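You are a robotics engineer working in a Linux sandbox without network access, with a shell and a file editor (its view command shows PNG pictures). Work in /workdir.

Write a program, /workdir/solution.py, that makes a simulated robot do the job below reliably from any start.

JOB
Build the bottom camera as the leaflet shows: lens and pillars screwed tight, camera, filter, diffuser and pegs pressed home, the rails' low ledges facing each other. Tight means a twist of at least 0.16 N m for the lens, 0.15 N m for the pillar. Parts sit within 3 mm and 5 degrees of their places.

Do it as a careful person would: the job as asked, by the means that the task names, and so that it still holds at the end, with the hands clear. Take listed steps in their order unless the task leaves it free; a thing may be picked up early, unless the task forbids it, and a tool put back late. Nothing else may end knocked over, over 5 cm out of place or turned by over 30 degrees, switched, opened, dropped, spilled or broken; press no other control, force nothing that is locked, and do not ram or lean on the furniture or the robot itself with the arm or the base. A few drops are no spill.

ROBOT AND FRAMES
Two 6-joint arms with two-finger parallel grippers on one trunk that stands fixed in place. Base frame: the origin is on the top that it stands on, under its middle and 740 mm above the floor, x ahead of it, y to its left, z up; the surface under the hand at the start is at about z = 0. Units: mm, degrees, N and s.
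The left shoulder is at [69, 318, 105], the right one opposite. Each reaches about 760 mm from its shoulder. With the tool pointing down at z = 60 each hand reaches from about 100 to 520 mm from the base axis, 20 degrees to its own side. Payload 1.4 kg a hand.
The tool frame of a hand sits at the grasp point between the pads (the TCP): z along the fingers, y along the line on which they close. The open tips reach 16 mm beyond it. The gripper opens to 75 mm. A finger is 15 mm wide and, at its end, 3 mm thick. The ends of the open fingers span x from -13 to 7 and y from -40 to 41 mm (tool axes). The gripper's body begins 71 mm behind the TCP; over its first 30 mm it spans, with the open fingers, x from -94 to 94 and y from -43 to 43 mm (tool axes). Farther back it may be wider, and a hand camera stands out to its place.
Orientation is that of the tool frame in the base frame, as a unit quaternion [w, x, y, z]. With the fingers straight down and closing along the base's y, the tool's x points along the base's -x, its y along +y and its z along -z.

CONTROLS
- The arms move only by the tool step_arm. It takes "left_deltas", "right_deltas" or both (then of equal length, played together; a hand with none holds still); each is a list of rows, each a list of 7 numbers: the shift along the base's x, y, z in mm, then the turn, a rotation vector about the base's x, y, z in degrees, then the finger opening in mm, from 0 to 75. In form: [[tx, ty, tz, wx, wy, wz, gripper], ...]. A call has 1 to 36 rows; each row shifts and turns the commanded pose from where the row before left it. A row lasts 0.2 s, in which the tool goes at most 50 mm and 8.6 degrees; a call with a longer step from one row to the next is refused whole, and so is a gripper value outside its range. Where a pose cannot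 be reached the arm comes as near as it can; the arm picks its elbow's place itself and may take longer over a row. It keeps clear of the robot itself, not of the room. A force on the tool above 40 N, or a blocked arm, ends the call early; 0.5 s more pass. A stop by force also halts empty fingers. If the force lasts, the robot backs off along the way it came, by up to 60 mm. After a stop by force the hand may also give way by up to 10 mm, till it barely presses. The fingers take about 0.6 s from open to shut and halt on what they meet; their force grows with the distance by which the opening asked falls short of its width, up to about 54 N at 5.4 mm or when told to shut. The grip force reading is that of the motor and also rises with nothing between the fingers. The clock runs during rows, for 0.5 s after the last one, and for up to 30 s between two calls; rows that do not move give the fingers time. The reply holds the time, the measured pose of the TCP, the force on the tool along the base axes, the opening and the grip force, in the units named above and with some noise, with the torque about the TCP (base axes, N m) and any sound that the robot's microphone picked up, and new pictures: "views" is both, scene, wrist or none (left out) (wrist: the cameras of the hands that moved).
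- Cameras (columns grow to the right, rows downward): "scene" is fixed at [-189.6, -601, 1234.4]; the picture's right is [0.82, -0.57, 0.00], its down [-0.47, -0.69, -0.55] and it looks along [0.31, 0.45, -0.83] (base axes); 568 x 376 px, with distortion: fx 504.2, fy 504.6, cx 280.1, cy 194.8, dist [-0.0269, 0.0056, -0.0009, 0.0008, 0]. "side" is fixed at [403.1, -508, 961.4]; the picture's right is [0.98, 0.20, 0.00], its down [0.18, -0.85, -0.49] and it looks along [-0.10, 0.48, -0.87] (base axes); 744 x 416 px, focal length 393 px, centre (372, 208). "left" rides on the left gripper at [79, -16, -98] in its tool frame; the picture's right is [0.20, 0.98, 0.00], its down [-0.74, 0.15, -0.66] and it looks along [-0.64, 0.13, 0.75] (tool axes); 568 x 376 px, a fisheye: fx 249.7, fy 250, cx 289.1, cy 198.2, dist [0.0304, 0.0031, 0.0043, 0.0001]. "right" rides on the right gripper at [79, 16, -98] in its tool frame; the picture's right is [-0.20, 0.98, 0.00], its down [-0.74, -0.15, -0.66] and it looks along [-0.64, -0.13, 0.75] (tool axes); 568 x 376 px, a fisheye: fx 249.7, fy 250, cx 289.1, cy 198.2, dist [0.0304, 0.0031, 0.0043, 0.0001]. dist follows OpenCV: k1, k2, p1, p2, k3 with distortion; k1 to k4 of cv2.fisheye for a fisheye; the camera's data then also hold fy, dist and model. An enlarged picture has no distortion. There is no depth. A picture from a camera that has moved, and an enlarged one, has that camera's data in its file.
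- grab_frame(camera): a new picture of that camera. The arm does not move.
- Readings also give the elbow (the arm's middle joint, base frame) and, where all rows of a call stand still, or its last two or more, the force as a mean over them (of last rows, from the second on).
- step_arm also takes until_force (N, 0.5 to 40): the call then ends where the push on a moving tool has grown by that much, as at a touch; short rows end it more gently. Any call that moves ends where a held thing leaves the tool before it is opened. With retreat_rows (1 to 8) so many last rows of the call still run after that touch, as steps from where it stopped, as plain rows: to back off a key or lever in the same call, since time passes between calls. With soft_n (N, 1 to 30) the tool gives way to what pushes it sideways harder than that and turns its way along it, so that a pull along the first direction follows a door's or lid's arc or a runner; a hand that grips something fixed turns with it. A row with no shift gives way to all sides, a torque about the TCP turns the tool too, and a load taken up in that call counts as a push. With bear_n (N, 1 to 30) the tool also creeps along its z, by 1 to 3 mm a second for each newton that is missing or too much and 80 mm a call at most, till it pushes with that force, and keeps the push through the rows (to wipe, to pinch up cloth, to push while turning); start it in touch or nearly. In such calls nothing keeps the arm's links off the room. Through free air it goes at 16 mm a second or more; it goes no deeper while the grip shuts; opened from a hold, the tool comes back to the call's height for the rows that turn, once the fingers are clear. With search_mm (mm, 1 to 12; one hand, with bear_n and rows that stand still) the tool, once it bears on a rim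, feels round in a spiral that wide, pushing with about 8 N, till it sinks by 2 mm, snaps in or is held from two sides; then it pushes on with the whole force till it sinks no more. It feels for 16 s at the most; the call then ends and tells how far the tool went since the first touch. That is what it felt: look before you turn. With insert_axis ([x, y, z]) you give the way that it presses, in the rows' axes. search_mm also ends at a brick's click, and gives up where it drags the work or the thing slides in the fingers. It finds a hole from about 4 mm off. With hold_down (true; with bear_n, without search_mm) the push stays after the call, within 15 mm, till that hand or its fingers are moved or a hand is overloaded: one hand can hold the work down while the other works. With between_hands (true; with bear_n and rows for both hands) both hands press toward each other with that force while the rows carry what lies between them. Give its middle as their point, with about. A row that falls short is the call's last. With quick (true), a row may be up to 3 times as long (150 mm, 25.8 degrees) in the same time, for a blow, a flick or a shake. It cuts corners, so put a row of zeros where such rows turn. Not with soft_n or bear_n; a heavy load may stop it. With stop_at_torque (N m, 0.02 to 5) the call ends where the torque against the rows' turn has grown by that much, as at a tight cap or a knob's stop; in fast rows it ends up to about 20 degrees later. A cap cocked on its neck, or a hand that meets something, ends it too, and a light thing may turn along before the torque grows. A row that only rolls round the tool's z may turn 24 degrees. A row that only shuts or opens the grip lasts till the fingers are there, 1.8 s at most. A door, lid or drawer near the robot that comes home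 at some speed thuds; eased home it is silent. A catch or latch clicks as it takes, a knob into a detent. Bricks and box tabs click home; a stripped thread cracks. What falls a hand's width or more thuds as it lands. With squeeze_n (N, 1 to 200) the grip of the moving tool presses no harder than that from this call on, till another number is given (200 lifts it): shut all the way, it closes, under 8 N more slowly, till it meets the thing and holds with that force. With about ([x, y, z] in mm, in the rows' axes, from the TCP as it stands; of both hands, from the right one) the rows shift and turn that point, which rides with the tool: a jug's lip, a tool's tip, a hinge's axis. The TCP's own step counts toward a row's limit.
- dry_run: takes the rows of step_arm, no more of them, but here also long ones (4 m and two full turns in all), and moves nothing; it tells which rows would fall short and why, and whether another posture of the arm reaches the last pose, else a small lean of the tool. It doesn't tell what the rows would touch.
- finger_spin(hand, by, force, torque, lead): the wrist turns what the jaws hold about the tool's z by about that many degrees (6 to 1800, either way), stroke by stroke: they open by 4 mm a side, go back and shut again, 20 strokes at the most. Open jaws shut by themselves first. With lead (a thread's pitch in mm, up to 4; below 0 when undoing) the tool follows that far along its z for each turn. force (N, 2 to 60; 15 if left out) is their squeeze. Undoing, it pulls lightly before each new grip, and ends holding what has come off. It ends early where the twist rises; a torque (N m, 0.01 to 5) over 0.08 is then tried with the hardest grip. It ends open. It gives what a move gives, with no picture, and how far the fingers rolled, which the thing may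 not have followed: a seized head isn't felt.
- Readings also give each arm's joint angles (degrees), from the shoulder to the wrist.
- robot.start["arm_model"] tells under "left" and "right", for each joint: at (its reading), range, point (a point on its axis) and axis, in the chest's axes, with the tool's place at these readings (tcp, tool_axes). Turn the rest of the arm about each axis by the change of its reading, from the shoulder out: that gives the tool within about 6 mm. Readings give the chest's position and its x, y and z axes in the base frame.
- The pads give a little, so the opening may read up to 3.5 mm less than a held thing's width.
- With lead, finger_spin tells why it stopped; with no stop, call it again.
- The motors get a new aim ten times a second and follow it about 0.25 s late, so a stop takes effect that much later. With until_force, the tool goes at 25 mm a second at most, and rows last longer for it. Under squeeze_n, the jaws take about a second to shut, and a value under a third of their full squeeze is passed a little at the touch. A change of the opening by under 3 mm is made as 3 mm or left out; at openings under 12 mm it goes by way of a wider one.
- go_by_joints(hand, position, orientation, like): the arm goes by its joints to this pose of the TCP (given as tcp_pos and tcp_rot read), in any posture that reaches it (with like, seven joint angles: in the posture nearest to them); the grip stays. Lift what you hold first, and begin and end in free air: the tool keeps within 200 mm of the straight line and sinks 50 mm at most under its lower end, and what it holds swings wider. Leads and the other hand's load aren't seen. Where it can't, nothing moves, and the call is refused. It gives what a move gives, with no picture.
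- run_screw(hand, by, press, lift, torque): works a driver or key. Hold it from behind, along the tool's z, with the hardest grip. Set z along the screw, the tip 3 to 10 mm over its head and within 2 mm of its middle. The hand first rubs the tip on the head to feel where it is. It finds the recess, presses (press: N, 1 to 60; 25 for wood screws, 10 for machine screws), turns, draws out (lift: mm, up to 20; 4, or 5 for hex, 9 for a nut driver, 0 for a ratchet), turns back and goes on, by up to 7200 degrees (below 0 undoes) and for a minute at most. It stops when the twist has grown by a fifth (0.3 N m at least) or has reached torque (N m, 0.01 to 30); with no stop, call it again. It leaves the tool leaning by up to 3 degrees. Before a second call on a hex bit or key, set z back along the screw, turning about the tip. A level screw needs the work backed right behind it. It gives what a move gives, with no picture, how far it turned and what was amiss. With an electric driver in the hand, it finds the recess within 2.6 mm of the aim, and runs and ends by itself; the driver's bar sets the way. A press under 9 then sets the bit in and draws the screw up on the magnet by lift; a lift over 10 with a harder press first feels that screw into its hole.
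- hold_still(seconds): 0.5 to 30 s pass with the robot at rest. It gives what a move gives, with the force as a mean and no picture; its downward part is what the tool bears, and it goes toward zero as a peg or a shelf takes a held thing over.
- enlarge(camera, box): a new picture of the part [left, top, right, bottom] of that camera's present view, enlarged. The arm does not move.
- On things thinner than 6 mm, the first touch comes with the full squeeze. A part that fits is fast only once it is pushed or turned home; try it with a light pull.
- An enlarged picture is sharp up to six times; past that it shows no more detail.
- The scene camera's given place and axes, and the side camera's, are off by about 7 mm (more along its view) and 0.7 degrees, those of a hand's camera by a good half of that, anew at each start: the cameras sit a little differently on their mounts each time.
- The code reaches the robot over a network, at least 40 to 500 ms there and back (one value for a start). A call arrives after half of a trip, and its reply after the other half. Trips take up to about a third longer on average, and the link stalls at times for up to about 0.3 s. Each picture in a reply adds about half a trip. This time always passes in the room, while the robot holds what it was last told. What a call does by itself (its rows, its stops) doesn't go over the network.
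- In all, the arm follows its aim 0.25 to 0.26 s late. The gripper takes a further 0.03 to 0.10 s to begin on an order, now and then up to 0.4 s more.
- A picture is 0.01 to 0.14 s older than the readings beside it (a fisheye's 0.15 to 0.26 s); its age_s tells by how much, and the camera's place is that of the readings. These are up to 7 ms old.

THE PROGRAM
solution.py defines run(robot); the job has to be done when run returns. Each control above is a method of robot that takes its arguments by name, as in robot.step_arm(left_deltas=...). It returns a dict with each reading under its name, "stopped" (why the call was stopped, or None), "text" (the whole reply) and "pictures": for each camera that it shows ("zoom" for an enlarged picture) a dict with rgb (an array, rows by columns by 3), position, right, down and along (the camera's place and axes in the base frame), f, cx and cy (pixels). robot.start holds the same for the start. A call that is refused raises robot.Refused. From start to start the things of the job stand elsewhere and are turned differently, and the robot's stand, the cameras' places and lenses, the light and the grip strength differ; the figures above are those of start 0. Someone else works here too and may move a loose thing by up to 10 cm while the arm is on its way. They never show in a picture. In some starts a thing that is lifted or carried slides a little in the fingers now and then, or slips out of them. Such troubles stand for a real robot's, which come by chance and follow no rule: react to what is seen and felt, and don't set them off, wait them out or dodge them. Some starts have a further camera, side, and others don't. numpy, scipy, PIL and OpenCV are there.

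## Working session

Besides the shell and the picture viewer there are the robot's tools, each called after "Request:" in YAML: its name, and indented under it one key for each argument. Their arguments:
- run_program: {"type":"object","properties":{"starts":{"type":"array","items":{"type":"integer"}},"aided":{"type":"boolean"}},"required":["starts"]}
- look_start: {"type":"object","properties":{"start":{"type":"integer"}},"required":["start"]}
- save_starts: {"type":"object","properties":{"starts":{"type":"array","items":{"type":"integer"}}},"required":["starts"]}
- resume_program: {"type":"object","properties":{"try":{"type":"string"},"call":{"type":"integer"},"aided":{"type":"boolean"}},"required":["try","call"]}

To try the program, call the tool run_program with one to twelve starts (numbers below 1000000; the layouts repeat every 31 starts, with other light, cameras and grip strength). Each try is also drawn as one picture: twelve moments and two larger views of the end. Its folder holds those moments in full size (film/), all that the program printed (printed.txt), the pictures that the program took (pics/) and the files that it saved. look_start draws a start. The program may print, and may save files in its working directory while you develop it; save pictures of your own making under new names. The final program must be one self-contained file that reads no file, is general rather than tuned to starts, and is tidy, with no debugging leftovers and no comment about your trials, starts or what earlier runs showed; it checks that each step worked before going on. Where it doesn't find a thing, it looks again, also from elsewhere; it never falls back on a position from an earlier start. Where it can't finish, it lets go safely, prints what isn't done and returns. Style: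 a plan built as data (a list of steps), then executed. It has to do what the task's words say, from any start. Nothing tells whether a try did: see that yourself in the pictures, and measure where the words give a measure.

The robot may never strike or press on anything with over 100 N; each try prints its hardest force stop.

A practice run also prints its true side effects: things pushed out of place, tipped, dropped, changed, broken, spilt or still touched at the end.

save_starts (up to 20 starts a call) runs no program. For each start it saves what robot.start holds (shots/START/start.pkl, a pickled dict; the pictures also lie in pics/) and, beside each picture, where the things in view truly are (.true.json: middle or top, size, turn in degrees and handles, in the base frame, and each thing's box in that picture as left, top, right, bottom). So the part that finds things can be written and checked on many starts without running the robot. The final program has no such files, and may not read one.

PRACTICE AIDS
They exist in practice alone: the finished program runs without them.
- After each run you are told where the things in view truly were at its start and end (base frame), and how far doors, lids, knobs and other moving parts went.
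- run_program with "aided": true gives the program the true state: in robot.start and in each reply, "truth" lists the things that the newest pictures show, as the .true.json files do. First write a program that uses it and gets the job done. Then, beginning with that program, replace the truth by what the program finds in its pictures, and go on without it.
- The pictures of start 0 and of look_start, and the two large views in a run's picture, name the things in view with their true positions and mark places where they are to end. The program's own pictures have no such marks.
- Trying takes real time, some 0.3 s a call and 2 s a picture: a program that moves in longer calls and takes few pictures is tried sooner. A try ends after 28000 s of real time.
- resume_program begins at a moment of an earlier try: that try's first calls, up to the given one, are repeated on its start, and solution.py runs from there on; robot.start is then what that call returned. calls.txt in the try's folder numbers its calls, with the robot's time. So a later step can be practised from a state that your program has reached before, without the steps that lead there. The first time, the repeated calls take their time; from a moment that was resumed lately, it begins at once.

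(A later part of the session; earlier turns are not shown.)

```bash
cd /workdir; cat dev/src/4_arm* dev/src/5_parts*
```

```text
# ---------------------------------------------------------------- arms

class Linkage:
    """Closed-form kinematics of one arm as its motors read it.

    Its six angles are: heading, upper arm's elevation, elbow, wrist pitch, wrist side tilt, roll."""

    def __init__(self, model, chest):
        joints = [i for i, axis in enumerate(model["axis"]) if any(axis)]
        points = np.array(model["point"])[joints] + chest
        axes = unit(np.array(model["axis"])[joints])
        tool = from_axes(np.add(model["tcp"], chest), *model["tool_axes"])
        reach = np.linalg.lstsq(np.c_[axes[4], -axes[5]], points[5] - points[4], rcond=None)[0][0]
        wrist = points[4] + reach * axes[4]
        self.foot, self.wrist = points[0] * (1, 1, 0), apply(inv(tool), wrist)
        self.shoulder = np.array([norm((points[1] - points[0])[:2]), points[1, 2]])
        self.lengths = norm(np.diff([*points[1:4], wrist], axis=0), axis=1)
        jogged = pose(points) @ pose(turn=axes) @ pose(-points) @ tool
        signs = np.sign(np.diag(self.angles(jogged) - self.angles(tool)))
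        travel = np.array(model["range"])[joints].T - np.array(model["at"])[joints]
        self.low, self.high = np.sort(self.angles(tool) + signs * travel, axis=0)

    def angles(self, T):
        """Inverse kinematics; NaN beyond the arm's length."""
        upper, fore, last = self.lengths
        R = T[..., :3, :3]
        x, y, z = np.moveaxis(T[..., :3, 3] + R @ self.wrist - self.foot, -1, 0)
        heading = np.arctan2(y, x)
        cos, sin = np.cos(heading)[..., None], np.sin(heading)[..., None]
        out, across = cos * R[..., 0, :] + sin * R[..., 1, :], cos * R[..., 1, :] - sin * R[..., 0, :]
        pitch = np.arctan2(out[..., 2], -R[..., 2, 2])
        ahead = np.hypot(x, y) - last * np.sin(pitch) - self.shoulder[0]
        above = z + last * np.cos(pitch) - self.shoulder[1]
        span, slope = np.hypot(ahead, above), np.arctan2(above, ahead)
        with np.errstate(invalid="ignore"):
            a = slope + np.arccos((upper ** 2 + span ** 2 - fore ** 2) / (2 * upper * span))
            b = slope - np.arccos((fore ** 2 + span ** 2 - upper ** 2) / (2 * fore * span))
        side, roll = np.arcsin(across[..., 2].clip(-1, 1)), np.arctan2(across[..., 0], across[..., 1])
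        return np.degrees(np.stack([heading, a, b - a, pitch - b, side, roll], -1))

    def joints(self, angles):
        """Places of shoulder, elbow, wrist pitch joint and wrist."""
        heading = np.radians(angles[..., :1])
        slopes = np.radians(np.cumsum(angles[..., 1:4], -1) - (0, 0, 90))
        ahead, above = (start + np.cumsum(np.insert(self.lengths * f(slopes), 0, 0, -1), -1)
                        for start, f in zip(self.shoulder, (np.cos, np.sin)))
        return self.foot + np.stack([ahead * np.cos(heading), ahead * np.sin(heading), above], -1)

    def tool(self, angles):
        """Forward kinematics."""
        T = turned(EZ, angles[..., 0]) @ turned(EY, -angles[..., 1:4].sum(-1)) \
            @ turned(EX, angles[..., 4]) @ turned(EY, 180) @ turned(EZ, angles[..., 5])
        T[..., :3, 3] = self.joints(angles)[..., 3, :] - T[..., :3, :3] @ self.wrist
        return T

    def slack(self, angles):
        """Degrees left to the nearest joint limit, or to a stretched elbow."""
        room = np.minimum(angles - self.low, self.high - angles).min(-1)
        return np.nan_to_num(np.minimum(room, -angles[..., 2] - 20), nan=-99)


class Arm:
    """One arm with its hand and camera. Poses are true ones; angles are those of the motors."""

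    DEAD_BAND = np.array([0.4, 0.8, 0.8, 0.7, 0.6, 0.6])     # what friction holds a joint back by
    STIFFNESS = np.array([80, 80, 80, 10, 10, 10])           # N m a radian
    LOCAL_ERROR = np.array([0.8, 0.8, 0.8, 0.25, 0.25, 0.25])
    FULL_SQUEEZE = 200

    def __init__(self, robot, side, state):
        self.robot, self.side, self.state = robot, side, state
        self.linkage = Linkage(robot.start["arm_model"][side], robot.start["chest position"])
        self.reply, self.held, self.grasp, self.grip, self.heard = robot.start, None, None, 75.0, []
        self.aim = self.read_pose()
        self.angles = self.linkage.angles(self.aim)
        self.lead, self.sag = np.zeros((2, 6))
        self.lens = View(robot.start["pictures"][side])
        self.read_camera = inv(self.aim) @ self.lens.read_pose
        self.mount = Unknown(state, pose(self.linkage.foot), (12, 9, 6, 1, 1, 1.5))
        self.offsets = Unknown(state, np.zeros(6), (0.1, 1.5, 1.5, 4, 3, 3))
        self.local = Unknown(state, np.eye(4), self.LOCAL_ERROR)
        self.camera_place = Unknown(state, self.read_camera, (8, 5, 8, 0.5, 0.5, 0.5), self)

    # The model

    def reading(self, name):
        return np.array(self.reply[f"{self.side}_{name}"])

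    def read_pose(self):
        w, x, y, z = self.reading("tcp_rot")
        return pose(self.reading("tcp_pos"), Rotation.from_quat([x, y, z, w]).as_rotvec(degrees=True))

    def placing(self):
        return self.mount.value @ pose(-self.linkage.foot)

    def tool(self, angles):
        return self.placing() @ self.linkage.tool(angles + self.offsets.value) @ self.local.value

    def solve(self, T):
        return self.linkage.angles(inv(self.placing()) @ T @ inv(self.local.value)) - self.offsets.value

    @property
    def pose(self):
        return self.tool(self.angles)

    def jacobian(self):
        J, T = self.mount.jacobian(), self.pose
        jogs = inv(T) @ self.tool(self.angles + 0.01 * np.eye(6))
        J[:, self.offsets.index] = adjoint(T) @ np.array([twist(jog) for jog in jogs]).T / 0.01
        J[:, self.local.index] = adjoint(T)
        return J

    def moved_to(self, read_pose):
        """Takes a new reading; what the model misses locally fades with the way gone."""
        angles = self.linkage.angles(read_pose)
        way = norm(angles - self.angles)
        keep = np.exp(-way / 40 - 0.06 * min(way, 1))
        self.local.value = motion(keep * twist(self.local.value))
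        self.local.loosen(self.LOCAL_ERROR * np.sqrt(1 - keep ** 2), keep)
        self.angles = angles

    def limbs(self, angles):
        """Centres and radii of balls along the links."""
        joints = self.linkage.joints(angles + self.offsets.value)
        blend = np.array([np.interp(np.r_[0.6:2:0.2, 2, 2.5], range(4), row) for row in np.eye(4)]).T
        return apply(self.placing(), blend @ joints), np.full(len(blend), 42.0)

    def gaps(self, angles, obstacles, opening, load=None):
        """Least gaps of the fingers (with the balls of a load), and of the rest of the arm."""
        T, fingers = self.tool(angles), Fingers(opening).balls()
        camera = apply(self.camera_place.value, np.array([(-8, 0, -11), (8, 0, -11)]))
        body = np.vstack([Fingers.BODY, np.c_[camera, (18, 18)]])
        near = obstacles.gaps(apply(T, fingers[:, :3]), fingers[:, 3], floor=-1)
        if load is not None:
            near = np.minimum(near, obstacles.gaps(apply(T, load[:, :3]), load[:, 3]))
        return near, np.minimum(obstacles.gaps(apply(T, body[:, :3]), body[:, 3]),
                                obstacles.gaps(*self.limbs(angles)))

    # Motion

    def call(self, control, **arguments):
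        self.reply = getattr(self.robot, control)(**arguments)
        for line in self.reply["text"].splitlines():
            self.heard += re.findall(r"snap|pop|crack|thud", line) if line.startswith("heard") else []
        self.moved_to(self.read_pose())
        return self.reply

    def send(self, aims, **options):
        """Plays one row for each aim. Tells whether the call was cut short."""
        for first in range(0, len(aims), 36):
            rows = []
            for aim in aims[first:first + 36]:
                rows.append([*map(float, difference(aim, self.aim)), float(self.grip)])
                self.aim = aim
            if self.call("step_arm", **{f"{self.side}_deltas": rows}, **options)["stopped"]:
                self.aim = self.read_pose()
                return True
        return False

    def give(self, angles, force):
        """How far the joints give under a downward force on what the hand holds."""
        point = apply(self.held.value, self.held.shape.bounds()[0]) if self.held else 14 * EZ
        heights = apply(self.tool(angles + 0.01 * np.eye(7, 6)), point[None])[:, 0, 2]
        return -force * (heights[:6] - heights[6]) / 0.01 * np.degrees(1) ** 2 / 1000 / self.STIFFNESS

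    def follow(self, way, speed=30, rest=2, push=0, gently=False):
        """Takes the joints through postures, by at most speed mm a row, pushing down with a force.

        The aim leads each joint by what friction, the load and the push take of it; gently, the
        lead of a joint that turns round changes by and by."""
        aims, start = [], self.linkage.angles(self.aim)
        push -= self.held.kind.weight if self.held else 0
        for before, posture in zip([self.angles, *way], way):
            step = posture - before
            self.lead = np.where(np.abs(step) > 0.12, np.sign(step) * self.DEAD_BAND, self.lead)
            if gently:
                self.lead = np.clip(step / 0.25, -1, 1) * self.DEAD_BAND
            end = posture + self.lead + self.sag + self.give(posture, push)
            end = end.clip(self.linkage.low + 1.5, self.linkage.high - 1.5)
            fine = self.linkage.tool(np.linspace(start, end, 9))
            steps = np.array([difference(b, a) for a, b in zip(fine, fine[1:])])
            rows = 8 * max(norm(steps[:, :3], axis=1).max() / speed, norm(steps[:, 3:], axis=1).max() / 8)
            rows = int(max(rows, np.abs(end - start).max() / 10)) + 1
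            aims += list(self.linkage.tool(np.linspace(start, end, rows + 1)[1:]))
            start = end
        if self.send(aims + aims[-1:] * rest):
            raise Trouble("the arm was stopped: " + self.reply["stopped"])

    def glide(self, T, speed=12, **options):
        """Moves the tool along a straight line."""
        d = difference(T, self.pose)
        count = int(max(norm(d[:3]) / 12, norm(d[3:]) / 6)) + 1
        way = self.solve(nudged(self.pose, np.outer(np.arange(1, count + 1) / count, d)))
        if self.linkage.slack(way).min() < -2:
            raise Trouble("a straight move is out of reach")
        self.follow(way, speed, **options)

    def come_down(self, target, point, rise, learning):
        """Comes down on a pose, and learns by how much the joints miss it.

        Friction makes small moves jump, so all joints first back off, rocking round a point."""
        goal, pivot = self.solve(target), pose(point)
        rocks = np.c_[np.tile(rise * EZ, (8, 1)), list(itertools.product((-3, 3), repeat=3))]
        backs = self.solve(nudged(target @ pivot, rocks) @ inv(pivot))
        rising = np.nan_to_num(self.solve(raised(target, rise)) - goal)
        play = np.nan_to_num(np.abs(backs - goal) / self.DEAD_BAND).min(1)
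        against = ((backs - goal) * rising * (np.abs(rising) > 0.1) < 0).sum(1)
        out = backs[np.argmax(play - against + self.linkage.slack(backs).clip(None, 2))]
        if min(self.linkage.slack(goal), self.linkage.slack(out)) < -1:
            raise Trouble("the place is out of reach")
        self.follow([out, out, (out + goal) / 2, goal], 6)
        self.sag += (goal - self.angles) * learning
        if np.abs(self.sag).max() > 2:
            self.renew_aim()

    def renew_aim(self):
        """Sets the robot's aim to where the hand is; for free air, when the aim is in doubt."""
        self.aim = self.linkage.tool(self.angles.clip(self.linkage.low + 2, self.linkage.high - 2))
        self.lead, self.sag = np.zeros((2, 6))
        x, y, z, w = map(float, Rotation.from_matrix(self.aim[:3, :3]).as_quat())
        self.call("go_by_joints", hand=self.side, position=self.aim[:3, 3].tolist(), orientation=[w, x, y, z])

    def set_grip(self, opening, squeeze=FULL_SQUEEZE):
        self.grip = min(opening, 75)
        self.send([self.aim] * 3, squeeze_n=squeeze)
        return float(self.reading("grip_width"))

    def picture(self, points=None):
        """The camera's whole view, or an enlarged part of it round the given points."""
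        if points is None:
            view = View(self.robot.grab_frame(camera=self.side)["pictures"][self.side])
        else:
            uv = self.lens.pixels(apply(inv(self.camera_place.pose), points))
            half = np.clip(np.ptp(uv, axis=0).max() / 2 + 12, 60, 180)
            middle = np.clip((uv.min(0) + uv.max(0)) / 2, half, self.lens.size - half)
            box = [*map(float, middle - half), *map(float, middle + half)]
            view = View(self.robot.enlarge(camera=self.side, box=box)["pictures"]["zoom"])
        self.moved_to(view.read_pose @ inv(self.read_camera))
        return view


# ---------------------------------------------------------------- parts

@dataclass(eq=False)
class Grasp:
    tool: np.ndarray    # the tool's pose in the part's frame
    width: float
    cost: float
    mounts: bool        # whether the part can be mounted while held so


def grasps(centre, width, tilts, depth=6, yaws=(0,), mount_tilt=40):
    """Grasps that close on centre, depth beyond the TCP, leaning about the closing line."""
    return [Grasp(pose(centre) @ turned(EZ, yaw) @ turned(EY, 180 - tilt) @ pose((0, 0, -depth)),
                  width, min(abs(tilt), abs(abs(tilt) - 90)) / 30, abs(tilt) <= mount_tilt)
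            for yaw in yaws for tilt in tilts]


def lying(radius):
    return pose((0, 0, radius), (0, 90, 0))


def upside_down(height):
    return pose((0, 0, height), (0, 180, 0))


@dataclass(eq=False)
class Kind:
    name: str
    shape: Shape
    colour: tuple = ()  # least and greatest tints, see Scan
    symmetry: int = 2   # how many turns about z leave it the same; ROUND for any
    weight: float = 0
    grasps: list = ()
    rests: list = (pose(),)     # how it can lie on the table; the first is how it is laid out
    top: tuple = ()     # height of the face that the fingertips press on, and their opening
    marks: object = None        # points that show its colour, if not all of it does

    @property
    def turns(self):
        return turned(EZ, np.arange(self.symmetry) * 360 / self.symmetry)


BARE = (-0.6, -0.035, -0.035), (0.3, 0.03, 0.03)
GREY = (-0.45, 0.03, 0.01), (1, 0.15, 0.15)
WHITE = (0.25, 0.03, -0.04), (1, 0.2, 0.15)
BLACK = (-3, -0.05, -0.05), (-0.65, 0.15, 0.15)
BLUE = (-3, -1, 0.22), (1, 0, 1.5)
RED = (-2, 0.3, -0.2), (1, 2, 0.15)
ORANGE = (-2, 0.25, -1.5), (1, 0.8, -0.08)
YELLOW = (-0.7, 0.12, -2), (1, 0.38, -0.5)
BRASS = (-2, 0.08, -0.9), (1, 0.34, -0.17)

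ROUND = 24
UPRIGHT_TILTS = (0, 10, -10, 20, -20, 30, -30)
ANY_TILTS = UPRIGHT_TILTS + tuple(s * t for t in (40, 48, 55, 62, 75, 90, 105, 120) for s in (1, -1))
PEG_PLACES = pose([(x, 0, 6) for x in (-75, -25, 25, 75)])

BASE = Kind("base", base_shape(), GREY)
HOLDER = Kind("peg holder", holder_shape(), BRASS, marks=np.vstack(apply(PEG_PLACES, peg_shape().scatter()[:12])))
CAMERA = Kind("camera", camera_shape(), BLUE, 4, 1.5, grasps((0, 0, 24), 44, ANY_TILTS, mount_tilt=30),
              [pose(), lying(22)], top=(45, 27))
LENS = Kind("lens", lens_shape(), BLACK, ROUND, 1, grasps((0, 0, 29), 34, ANY_TILTS, 7, mount_tilt=30),
            [lying(17), pose(), upside_down(48)], top=(48, 23))
FILTER = Kind("filter", filter_shape(), ORANGE, ROUND, 0.2, grasps((0, 0, 7), 38, UPRIGHT_TILTS, 11), top=(12, 30))
PILLAR = Kind("pillar", pillar_shape(), GREY, ROUND, 1,
              grasps((0, 0, 66), 26, UPRIGHT_TILTS, 4) + grasps((0, 0, 54), 26, ANY_TILTS[7:], 9, mount_tilt=0),
              [lying(13), pose()])
PLATE = Kind("plate", plate_shape(), BLACK, 2, 2, grasps((0, 0, 12), 50, UPRIGHT_TILTS, 11, range(0, 180, 15)),
             [pose(12 * EZ), pose()])
LIGHT = Kind("ring light", light_shape(), RED, ROUND, 1.5, grasps((0, 36, 21), 20, UPRIGHT_TILTS, 8, (0, 180)))
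DIFFUSER = Kind("diffuser", diffuser_shape(), WHITE, ROUND, 0.5,
                grasps((0, 33.7, 13), 25, UPRIGHT_TILTS, 12, (0, 180)), top=(16, 60))
PEG = Kind("peg", peg_shape(), BRASS, ROUND, 0.6, grasps((0, 0, 42), 14, ANY_TILTS, 6, mount_tilt=50),
           [lying(7)], top=(58, 8))
RAIL = Kind("rail", rail_shape(), YELLOW, 1, 0.5, grasps((0, 0, 7), 14, ANY_TILTS[:9], 11, (0, 180)))


def resting(shift, turn):
    """Standard deviations for a thing that lies flat."""
    return shift, shift, 0.15, 0.15, 0.15, turn


def loosely(kind):
    """Standard deviations for a thing that has only been seen as a patch of colour."""
    return (5, 5, 4, 3, 3, 5) if kind is PLATE else resting(2.5, 3)


class Part(Unknown):
    """A thing whose pose is tracked: on the table, in a hand, or on the base."""

    def __init__(self, state, kind, T, sigma, parent=None):
        self.kind, self.shape = kind, kind.shape
        super().__init__(state, T, sigma, parent)

    def spread(self, sigma):
        """In a hand the part turns about the pads, elsewhere about its middle."""
        pivot = 8 * EZ if isinstance(self.parent, Arm) else apply(self.value, self.shape.bounds()[0])
        root = adjoint(pose(pivot - self.value[:3, 3])) * sigma
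        return root @ root.T

    def play(self):
        """By how much the part may move unseen: in a hand, on the assembly, or on the table."""
        if isinstance(self.parent, Arm):
            return 4, 0.4, 4, 1.5, 9, 4
        return (1.5, 1.5, 3, 2.5, 2.5, 3) if self.parent else resting(7, 9)

    @property
    def middle(self):
        return apply(self.pose, self.shape.bounds()[0])

    def outline(self):
        """Corners of the part's solids, in the base frame."""
        signs = np.array(list(itertools.product((-1, 1), repeat=3)))
        return apply(self.pose, np.vstack([c + signs * half for c, half, _, _ in self.shape.solids]))
```

```bash
cd /workdir; cat dev/src/6_world* dev/src/70_route* dev/src/75_find*
```

```text
# ---------------------------------------------------------------- the cell

class Cell:
    """What is known of the arms and of the things round them, and how it is kept up to date."""

    def __init__(self, robot):
        self.robot, self.state = robot, State()
        self.arms = [Arm(robot, side, self.state) for side in ("left", "right")]
        self.parts, self.room = [], []

    def add(self, kind, T, sigma):
        self.parts.append(Part(self.state, kind, T, sigma))
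        return self.parts[-1]

    def obstacles(self, arm, without=(), alone=False):
        """Everything that an arm must keep clear of, but for the parts named."""
        column = Shape().solid((-50, -50, 0), (50, 50, 135), True).solid((-40, -100, 0), (40, 100, 20))
        mast = Shape().solid((-55, -55, 0), (55, 55, 130), True).solid((-200, -40, 130), (35, 40, 900))
        posed = [(pose(), mast)] + [(each.mount.value, column) for each in self.arms] + self.room
        for other in self.arms:
            if other is not arm and not alone:
                hand = apply(other.pose, np.array([(0, 0, -20), (-44, 0, -75), (65, 0, -105), (-44, 0, -150)]))
                for centre in np.vstack([other.limbs(other.angles)[0], hand]):
                    posed.append((pose(centre), Shape().solid((-55,) * 3, (55,) * 3, True)))
        return Obstacles(posed + [(part.pose, part.shape) for part in self.parts
                                  if part not in without and part is not arm.held])

    def hidden(self, arm, points, without=None, margin=-0.3):
        """Which points, in the camera's frame, the fingers or the known things hide."""
        camera, eye = arm.camera_place.pose, arm.camera_place.value
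        hidden = Fingers(float(arm.reading("grip_width"))).hides(eye[:3, 3], apply(eye, points), margin + 1)
        rays = unit(points)
        for part in self.parts:
            T, (middle, size) = inv(part.pose) @ camera, part.shape.bounds()
            behind = ~hidden & (norm(np.cross(rays, apply(inv(T), middle)), axis=1) < size + margin)
            if part is not without and behind.any():
                hidden[behind] = part.shape.hides(T[:3, 3], apply(T, points[behind]), margin)
        return hidden

    def try_out(self, arm, view, kind, T, without=None):
        """Fits a thing that may lie at about T, learning nothing; gives the quality and the pose."""
        with self.state.undone():
            part = Part(self.state, kind, T, loosely(kind))
            fit = self.observe(arm, view, part, lambda points: self.hidden(arm, points, without), 0)
            return fit.quality * min(1, fit.share + 0.4) if fit else 0, part.pose

    def observe(self, arm, view, part, hidden=None, least_quality=0.38, play=None):
        """Fits a part in a picture and, if that is convincing, learns from it.

        Where the fit is doubtful, it tries whether the part has moved by about play."""
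        expected, J, covariance = self.state.relative(arm.camera_place, part)
        centre = part.shape.bounds()[0]
        ray = inv(expected)[:3, 3] - centre
        noise = np.diag([0.12, 0.12, 0.12, 0.3, 0.3, 0.3]) ** 2
        noise[:3, :3] += np.outer(ray, ray) * 0.003 ** 2
        noise = adjoint(pose(centre)) @ noise @ adjoint(pose(centre)).T
        hidden = hidden or (lambda points: self.hidden(arm, points, part))
        fit = view.fit(part.shape, expected, covariance + noise, hidden)
        if play and fit and (fit.quality < 0.55 or fit.surprise > 15):
            moved = J[:, part.index] @ part.spread(play) @ J[:, part.index].T
            other = view.fit(part.shape, expected, covariance + noise + moved, hidden)
            if other and other.quality > max(0.45, fit.quality + 0.1 - 0.005 * fit.surprise):
                part.loosen(play)
                fit = other
        if fit is None or fit.quality < least_quality or fit.surprise > 40:
            return None
        self.state.update(J, fit.information, fit.pull, noise)
        return fit

    def look(self, arm, wanted=(), points=None):
        """Takes a picture, fits the parts near its middle, and tells which wanted ones it missed."""
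        if points is None and wanted:
            points = np.vstack([part.outline() for part in wanted])
        view = arm.picture(points)
        to_camera = inv(arm.camera_place.pose)
        others = [part for part in self.parts if part not in wanted and view.shows(apply(to_camera, part.middle))]
        others.sort(key=lambda part: norm(apply(to_camera, part.middle)) / part.shape.bounds()[1])
        missed = [part for part in wanted if not self.observe(arm, view, part, play=part.play())]
        for part in others[:4]:
            self.observe(arm, view, part, least_quality=0.6)
        return missed

    def calibrate_hand(self, arm):
        """Finds how the camera sits on the hand from the outline of its fingers."""
        for opening in (75, 40):
            shape = Fingers(arm.set_grip(opening))
            fingers = Part(self.state, Kind("fingers", shape), np.eye(4), np.zeros(6), arm)
            view = arm.picture(apply(arm.pose, np.array([(0, -55, -10), (0, 55, -10)])))
            self.observe(arm, view, fingers, lambda points: np.zeros(len(points), bool))

    # Paths

    def load(self, arm):
        """Balls, in the tool frame, that fill what the hand holds."""
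        if arm.held:
            balls = arm.held.shape.balls()
            return np.c_[apply(arm.held.value, balls[:, :3]), balls[:, 3]]

    def vantage(self, arm, target, distance, anew=False):
        """A posture from which the arm's camera sees a point well; anew, from another side."""
        count = 1500
        camera = turned(EZ, RANDOM.uniform(-180, 180, count)) @ turned(EX, RANDOM.uniform(125, 180, count)) \
            @ turned(EZ, RANDOM.uniform(-180, 180, count))
        camera = pose(target) @ camera @ pose(np.outer(RANDOM.uniform(0.85, 1.3, count), -distance * EZ)) \
            @ turned(EX, -20)
        postures = arm.solve(camera @ inv(arm.camera_place.value))
        good = (arm.linkage.slack(postures) > 5) & (np.abs(postures[:, 4]) < 60)
        postures, sights = postures[good], unit(camera[good, :3, 3] - target)
        if not len(postures):
            return None
        gaps = np.minimum(*arm.gaps(postures, self.obstacles(arm), 75, self.load(arm)))
        cost = norm(postures - arm.angles, axis=1) + 1e6 * (gaps < 25)
        if anew:
            cost += 600 * (sights @ unit(arm.camera_place.pose[:3, 3] - target) - 0.7).clip(0)
        return postures[cost.argmin()] if cost.min() < 1e6 else None

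    def travel(self, arm, goal, speed=35):
        """Takes an arm to a joint posture along a path that keeps clear of everything."""
        obstacles, start = self.obstacles(arm), arm.angles.copy()
        opening, load = float(arm.reading("grip_width")), self.load(arm)
        ends = np.array([start, goal])
        end_gaps = np.minimum(*arm.gaps(ends, obstacles, opening, load))
        end_places = arm.tool(ends)[:, :3, 3]

        def free(a, b):
            way = np.linspace(a, b, int(np.abs(b - a) @ (1, 1, 0.8, 0.6, 0.6, 0.3) / 2.5) + 2)
            places = arm.tool(way)[:, :3, 3]
            from_ends = norm(places[:, None] - end_places, axis=2)
            needed = np.minimum(25, (end_gaps - 2 + 0.2 * from_ends).min(1))
            gaps = np.minimum(*arm.gaps(way, obstacles, opening, load))
            return (gaps >= needed).all()

        arm.sag[:] = 0
        arm.follow(np.repeat(connect(start, goal, free, arm.linkage)[1:], 2, axis=0), speed, rest=1)
        if np.abs(arm.angles - goal).max() > 2:
            self.robot.p('RENEW', arm.angles - goal)
            arm.renew_aim()
            arm.follow([goal])


def connect(start, goal, free, linkage):
    """A short chain of postures from start to goal with free links; grows a tree from each end."""
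    if free(start, goal):
        return [start, goal]
    trees = [[[start]], [[goal]]]
    for attempt in range(600):
        grown, other = trees[attempt % 2], trees[1 - attempt % 2]
        root = grown[RANDOM.integers(len(grown))]
        if attempt % 3:
            posture = root[-1] + RANDOM.uniform(0.3, 2) * RANDOM.normal((0, 8, 3, 0, 0, 0), (8, 8, 10, 14, 10, 14))
        else:
            posture = start + RANDOM.random(6) * (goal - start)
            posture[1:4] = RANDOM.normal((100, -100, 45), 20)
            root = min(grown, key=lambda chain: norm(chain[-1] - posture))
        if linkage.slack(posture) < 3 or abs(posture[4]) > 70 or not free(root[-1], posture):
            continue
        grown.append(root + [posture])
        for chain in sorted(other, key=lambda chain: norm(chain[-1] - posture))[:2]:
            if free(posture, chain[-1]):
                way = (grown[-1] + chain[::-1])[::-1 if attempt % 2 else 1]
                short = [way[0]]
                while len(way) > 1:
                    way = way[next(i for i in range(len(way) - 1, 0, -1) if i == 1 or free(way[0], way[i])):]
                    short.append(way[0])
                return short
    raise Trouble("no free path")


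# ---------------------------------------------------------------- routes

LIFT = 25       # how high a part is raised before it is carried off
PLAY = 13       # how much wider than a part the fingers open


def clear_of(T, share=1):
    """Where an open hand waits before it takes a grasp T, or a share of the way there."""
    return raised(T @ pose(-28 * share * EZ), 17 * share)


def hold_costs(cell, arm, part, T, obstacles):
    """How awkward it is to hold a part at T, for each grasp and turn; infinite if impossible."""
    kind = part.kind
    tools = T @ kind.turns @ np.array([grasp.tool for grasp in kind.grasps])[:, None]
    angles = arm.solve(np.array([tools, clear_of(tools, 0.35), clear_of(tools), raised(tools, LIFT)]))
    slack = arm.linkage.slack(angles).min(0)
    costs = np.where(slack > 3, (15 - slack).clip(0) / 6 + (angles[0, ..., 4] / 45) ** 2, np.inf)
    costs += np.array([[grasp.cost] for grasp in kind.grasps]) + 8 * np.abs(tools[..., 2, 1])
    fit = np.isfinite(costs)
    if fit.any():
        gaps = arm.gaps(angles[:3, fit].reshape(-1, 6), obstacles, kind.grasps[0].width + PLAY)
        near, far = np.reshape(gaps, (2, 3, -1)).min(1)
        room = np.minimum(near - 1, (far - 6) / 2)
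        costs[fit] += np.where(room > 0, (5 - room).clip(0) / 3, np.inf)
    return costs


def stopovers(cell, part, obstacles, count):
    """Random poses in which a part can rest on the free table."""
    rests, balls = part.kind.rests, part.shape.balls()
    places = pose(RANDOM.uniform((120, -450, 0), (480, 450, 0), (2000, 3))) \
        @ turned(EZ, RANDOM.uniform(0, 360, 2000)) @ np.array(rests)[RANDOM.integers(len(rests), size=2000)]
    free = obstacles.gaps(apply(places, balls[:, :3]), balls[:, 3], floor=-99) > 22
    return list(places[free][:count])


def route(cell, part, goal):
    """The cheapest legs (arm, grasp, pose) that bring a part to its goal."""
    obstacles = {arm: cell.obstacles(arm, [part], alone=True) for arm in cell.arms}
    holds = list(itertools.product(cell.arms, part.kind.grasps))

    def costs_at(T):
        return np.concatenate([hold_costs(cell, arm, part, T, obstacles[arm]).min(1) for arm in cell.arms])

    places, table = [], np.zeros((0, len(holds)))
    if isinstance(part.parent, Arm):
        first = np.array([0 if arm.held is part and arm.grasp is grasp else np.inf for arm, grasp in holds])
    else:
        first = costs_at(part.pose)
    last = 2 * costs_at(goal) + [0 if grasp.mounts else np.inf for _, grasp in holds]
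    for count, good_enough in ((0, 7), (40, 14), (80, 20), (160, np.inf)):
        more = stopovers(cell, part, obstacles[cell.arms[0]], count)
        places, table = places + more, np.vstack([table, *map(costs_at, more)])
        reached, legs = first.copy(), [[] for _ in holds]
        for _ in range(2 if places else 0):
            arrivals = reached + table
            departures = arrivals.min(1)[:, None] + table + 5
            before = list(legs)
            for hold in np.flatnonzero(departures.min(0) < reached):
                place = departures[:, hold].argmin()
                came_by = arrivals[place].argmin()
                reached[hold], legs[hold] = departures[place, hold], before[came_by] + [(*holds[came_by], places[place])]
        best = (reached + last).argmin()
        if (reached + last)[best] < good_enough:
            route.cost = (reached + last)[best]
            return legs[best] + [(*holds[best], goal)]
    raise Trouble(f"no way to bring the {part.kind.name} to its place")


# ---------------------------------------------------------------- finding things

@dataclass(eq=False)
class Sighting:
    kind: Kind
    pose: np.ndarray
    merit: float    # from 0 to 1: how well both colour and edges agree

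    @property
    def middle(self):
        return apply(self.pose, self.kind.shape.centroid())


class Scan:
    """A whole picture of a hand's camera, in which things are sought by colour, then by edges.

    A pixel's tints are its brightness, red less green and blue less green, as logarithms, and
    taken against those of the table, which cancels the light and the camera's colour cast."""

    def __init__(self, cell, arm, sought=None):
        self.cell, self.arm, self.sought, self.view = cell, arm, sought, arm.picture()
        self.camera = arm.camera_place.pose
        grid = np.moveaxis(np.mgrid[:self.view.size[1]:4, :self.view.size[0]:4][::-1], 0, -1)
        self.rays = self.view.rays(grid.reshape(-1, 2))
        depth = self.camera[2, 3] / np.maximum(-self.rays @ self.camera[2, :3], 0.05)
        self.shown = (self.rays[:, 2] > 0.5) & ~cell.hidden(arm, self.rays * depth[:, None], sought, 3)
        logs = np.log(cv2.GaussianBlur(self.view.rgb.astype(np.float32), (0, 0), 0.8) + 15)
        tints = logs @ np.float32([(1 / 3, 1, 0), (1 / 3, -1, -1), (1 / 3, 0, 1)])
        sample = tints[::4, ::4].reshape(-1, 3)[self.bench(0)[1]]
        sample = sample[np.abs(sample[:, 0] - np.median(sample[:, 0])) < 0.4]
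        greenest = sample[sample[:, 1:].sum(1) <= np.percentile(sample[:, 1:].sum(1), 30)]
        self.tints = tints - np.median(greenest, axis=0)
        self.open = cv2.resize(np.float32(self.shown.reshape(grid.shape[:2])), tuple(self.view.size))

    def bench(self, height):
        """Where every fourth pixel's ray meets a level, and which of these are near and in plain view."""
        depth = (self.camera[2, 3] - height) / np.maximum(-self.rays @ self.camera[2, :3], 0.05)
        points = apply(self.camera, self.rays * depth[:, None])
        return points, self.shown & (points[:, 0] > 0) & (points[:, 0] < BACK_WALL) & (depth < 680)

    def mask(self, colour):
        mask = np.float32(cv2.inRange(self.tints, *map(np.float32, colour)) > 0)
        return cv2.GaussianBlur(mask, (0, 0), 1.2) * self.open

    def sample(self, maps, points):
        uv = self.view.pixels(apply(inv(self.camera), points))
        return cv2.remap(maps, uv.astype(np.float32), None, cv2.INTER_LINEAR)

    def patches(self, kind, rest):
        """Poses at rest in which a kind's colour fills its shape, with bare table round it."""
        middle, size = apply(rest, kind.shape.centroid()), kind.shape.bounds()[1]
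        body = apply(rest, kind.shape.scatter()) - middle
        extent = np.ptp(body, axis=0)
        around = body * (1 + (28, 28, 0) / extent)
        around = around[~kind.shape.hides(apply(inv(rest), 1e5 * EZ), apply(inv(rest), around + middle), 3)][:64]
        inside = body[:64] if kind.marks is None else kind.marks - middle
        maps = np.dstack([self.mask(kind.colour), self.mask(BARE), self.open])
        points, good = self.bench(middle[2] + inside[:, 2].mean())
        good &= maps[::4, ::4, 0].ravel() > 0.4

        def poses(places):
            return pose(places * (1, 1, 0) + middle * EZ, places * EZ)

        def scores(places):
            within, beside = (self.sample(maps, apply(poses(places), each)).mean(1) for each in (inside, around))
            within, beside = (each / each[:, 2:].clip(0.7) for each in (within, beside))
            return within[:, 0] * beside[:, 1] - beside[:, 0] / 2

        if not good.any():
            return []
        yaws = RANDOM.uniform(-180, 180, 1200)
        offsets = apply(turned(EZ, yaws), RANDOM.choice(inside, (1200, 1)))[:, 0]
        places = np.c_[(RANDOM.choice(points[good], 1200) - offsets)[:, :2], yaws]
        for width in (1, 0.6, 0.3, 0.15, 0):
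            values, peaks = scores(places), []
            while len(peaks) < 5 and values.max() > 0.16 - 0.1 * width:
                peaks.append((values.max(), places[values.argmax()]))
                apart = apply(inv(poses(peaks[-1][1])), places)
                values[(np.abs(apart) < 0.8 * extent + 8)[:, :2].all(1)] = 0
            if not peaks:
                return []
            places = np.array([place for _, place in peaks])
            jitter = RANDOM.normal(size=(90, 1, 3)) * width * (3 + size / 20, 3 + size / 20, 3 + 300 / size)
            places = np.vstack([places, *(places + jitter)])
        return [(value, poses(place) @ pose(-middle) @ rest) for value, place in peaks if value > 0.4 * peaks[0][0]]

    def find(self, kind, rests):
        sightings = []
        for value, T in (patch for rest in rests for patch in self.patches(kind, rest)):
            quality, T = max((self.cell.try_out(self.arm, self.view, kind, each, self.sought)
                              for each in either_way(kind, T)), key=lambda tried: tried[0])
            if quality > 0.3:
                sightings.append(Sighting(kind, T, quality * np.sqrt(value)))
        return sightings


class Bench:
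    """A map of where the bare table top has been seen."""

    GRID = np.moveaxis(np.mgrid[0:BACK_WALL:5, -1000:1000:5, 0:1], 0, -1)[:, :, 0].astype(float)

    def __init__(self):
        self.bare = np.zeros(self.GRID.shape[:2], bool)

    def note(self, scan):
        bare = scan.sample(scan.mask(BARE), self.GRID) > 0.7
        self.bare |= bare & (norm(self.GRID - scan.camera[:3, 3], axis=-1) < 750)

    def is_bare(self, points):
        cells = np.round((points[..., :2] - self.GRID[0, 0, :2]) / 5).astype(int)
        return self.bare[tuple(np.moveaxis(cells.clip(0, np.subtract(self.bare.shape, 1)), -1, 0))]

    def leaflet(self):
        """The pose of the leaflet, from the gap that it leaves in the map."""
        front = [(0, y, 0) for y in range(-200, 201, 16)]
        rim = np.array(front + [(x, y, 0) for x in range(8, 100, 10) for y in (-211, 211)])
        outward = np.array([-EX] * len(front) + [-EY, EY] * 10)
        best = RANDOM.uniform((450, -500, -20), (660, 500, 20), (20000, 3))
        for width in (8, 3, 0):
            poses = pose(best * (1, 1, 0), best * EZ)
            score = sum(np.sign(step) * self.is_bare(apply(poses, rim + step * outward)).sum(1)
                        for step in (-15, -5, 5, 15))
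            best = best[score.argmax()] + width * RANDOM.normal(size=(1000, 3)) * (1, 1, 0.3)
        return poses[score.argmax()] @ turned(EY, 28.5)


def either_way(kind, T):
    """A pose and, where that differs only in detail, the same turned end for end."""
    if kind is RAIL or 45 < lean(T) < 135:
        middle = pose(apply(T, kind.shape.centroid()))
        return [T, middle @ turned(EZ, 180) @ inv(middle) @ T]
    return [T]
```

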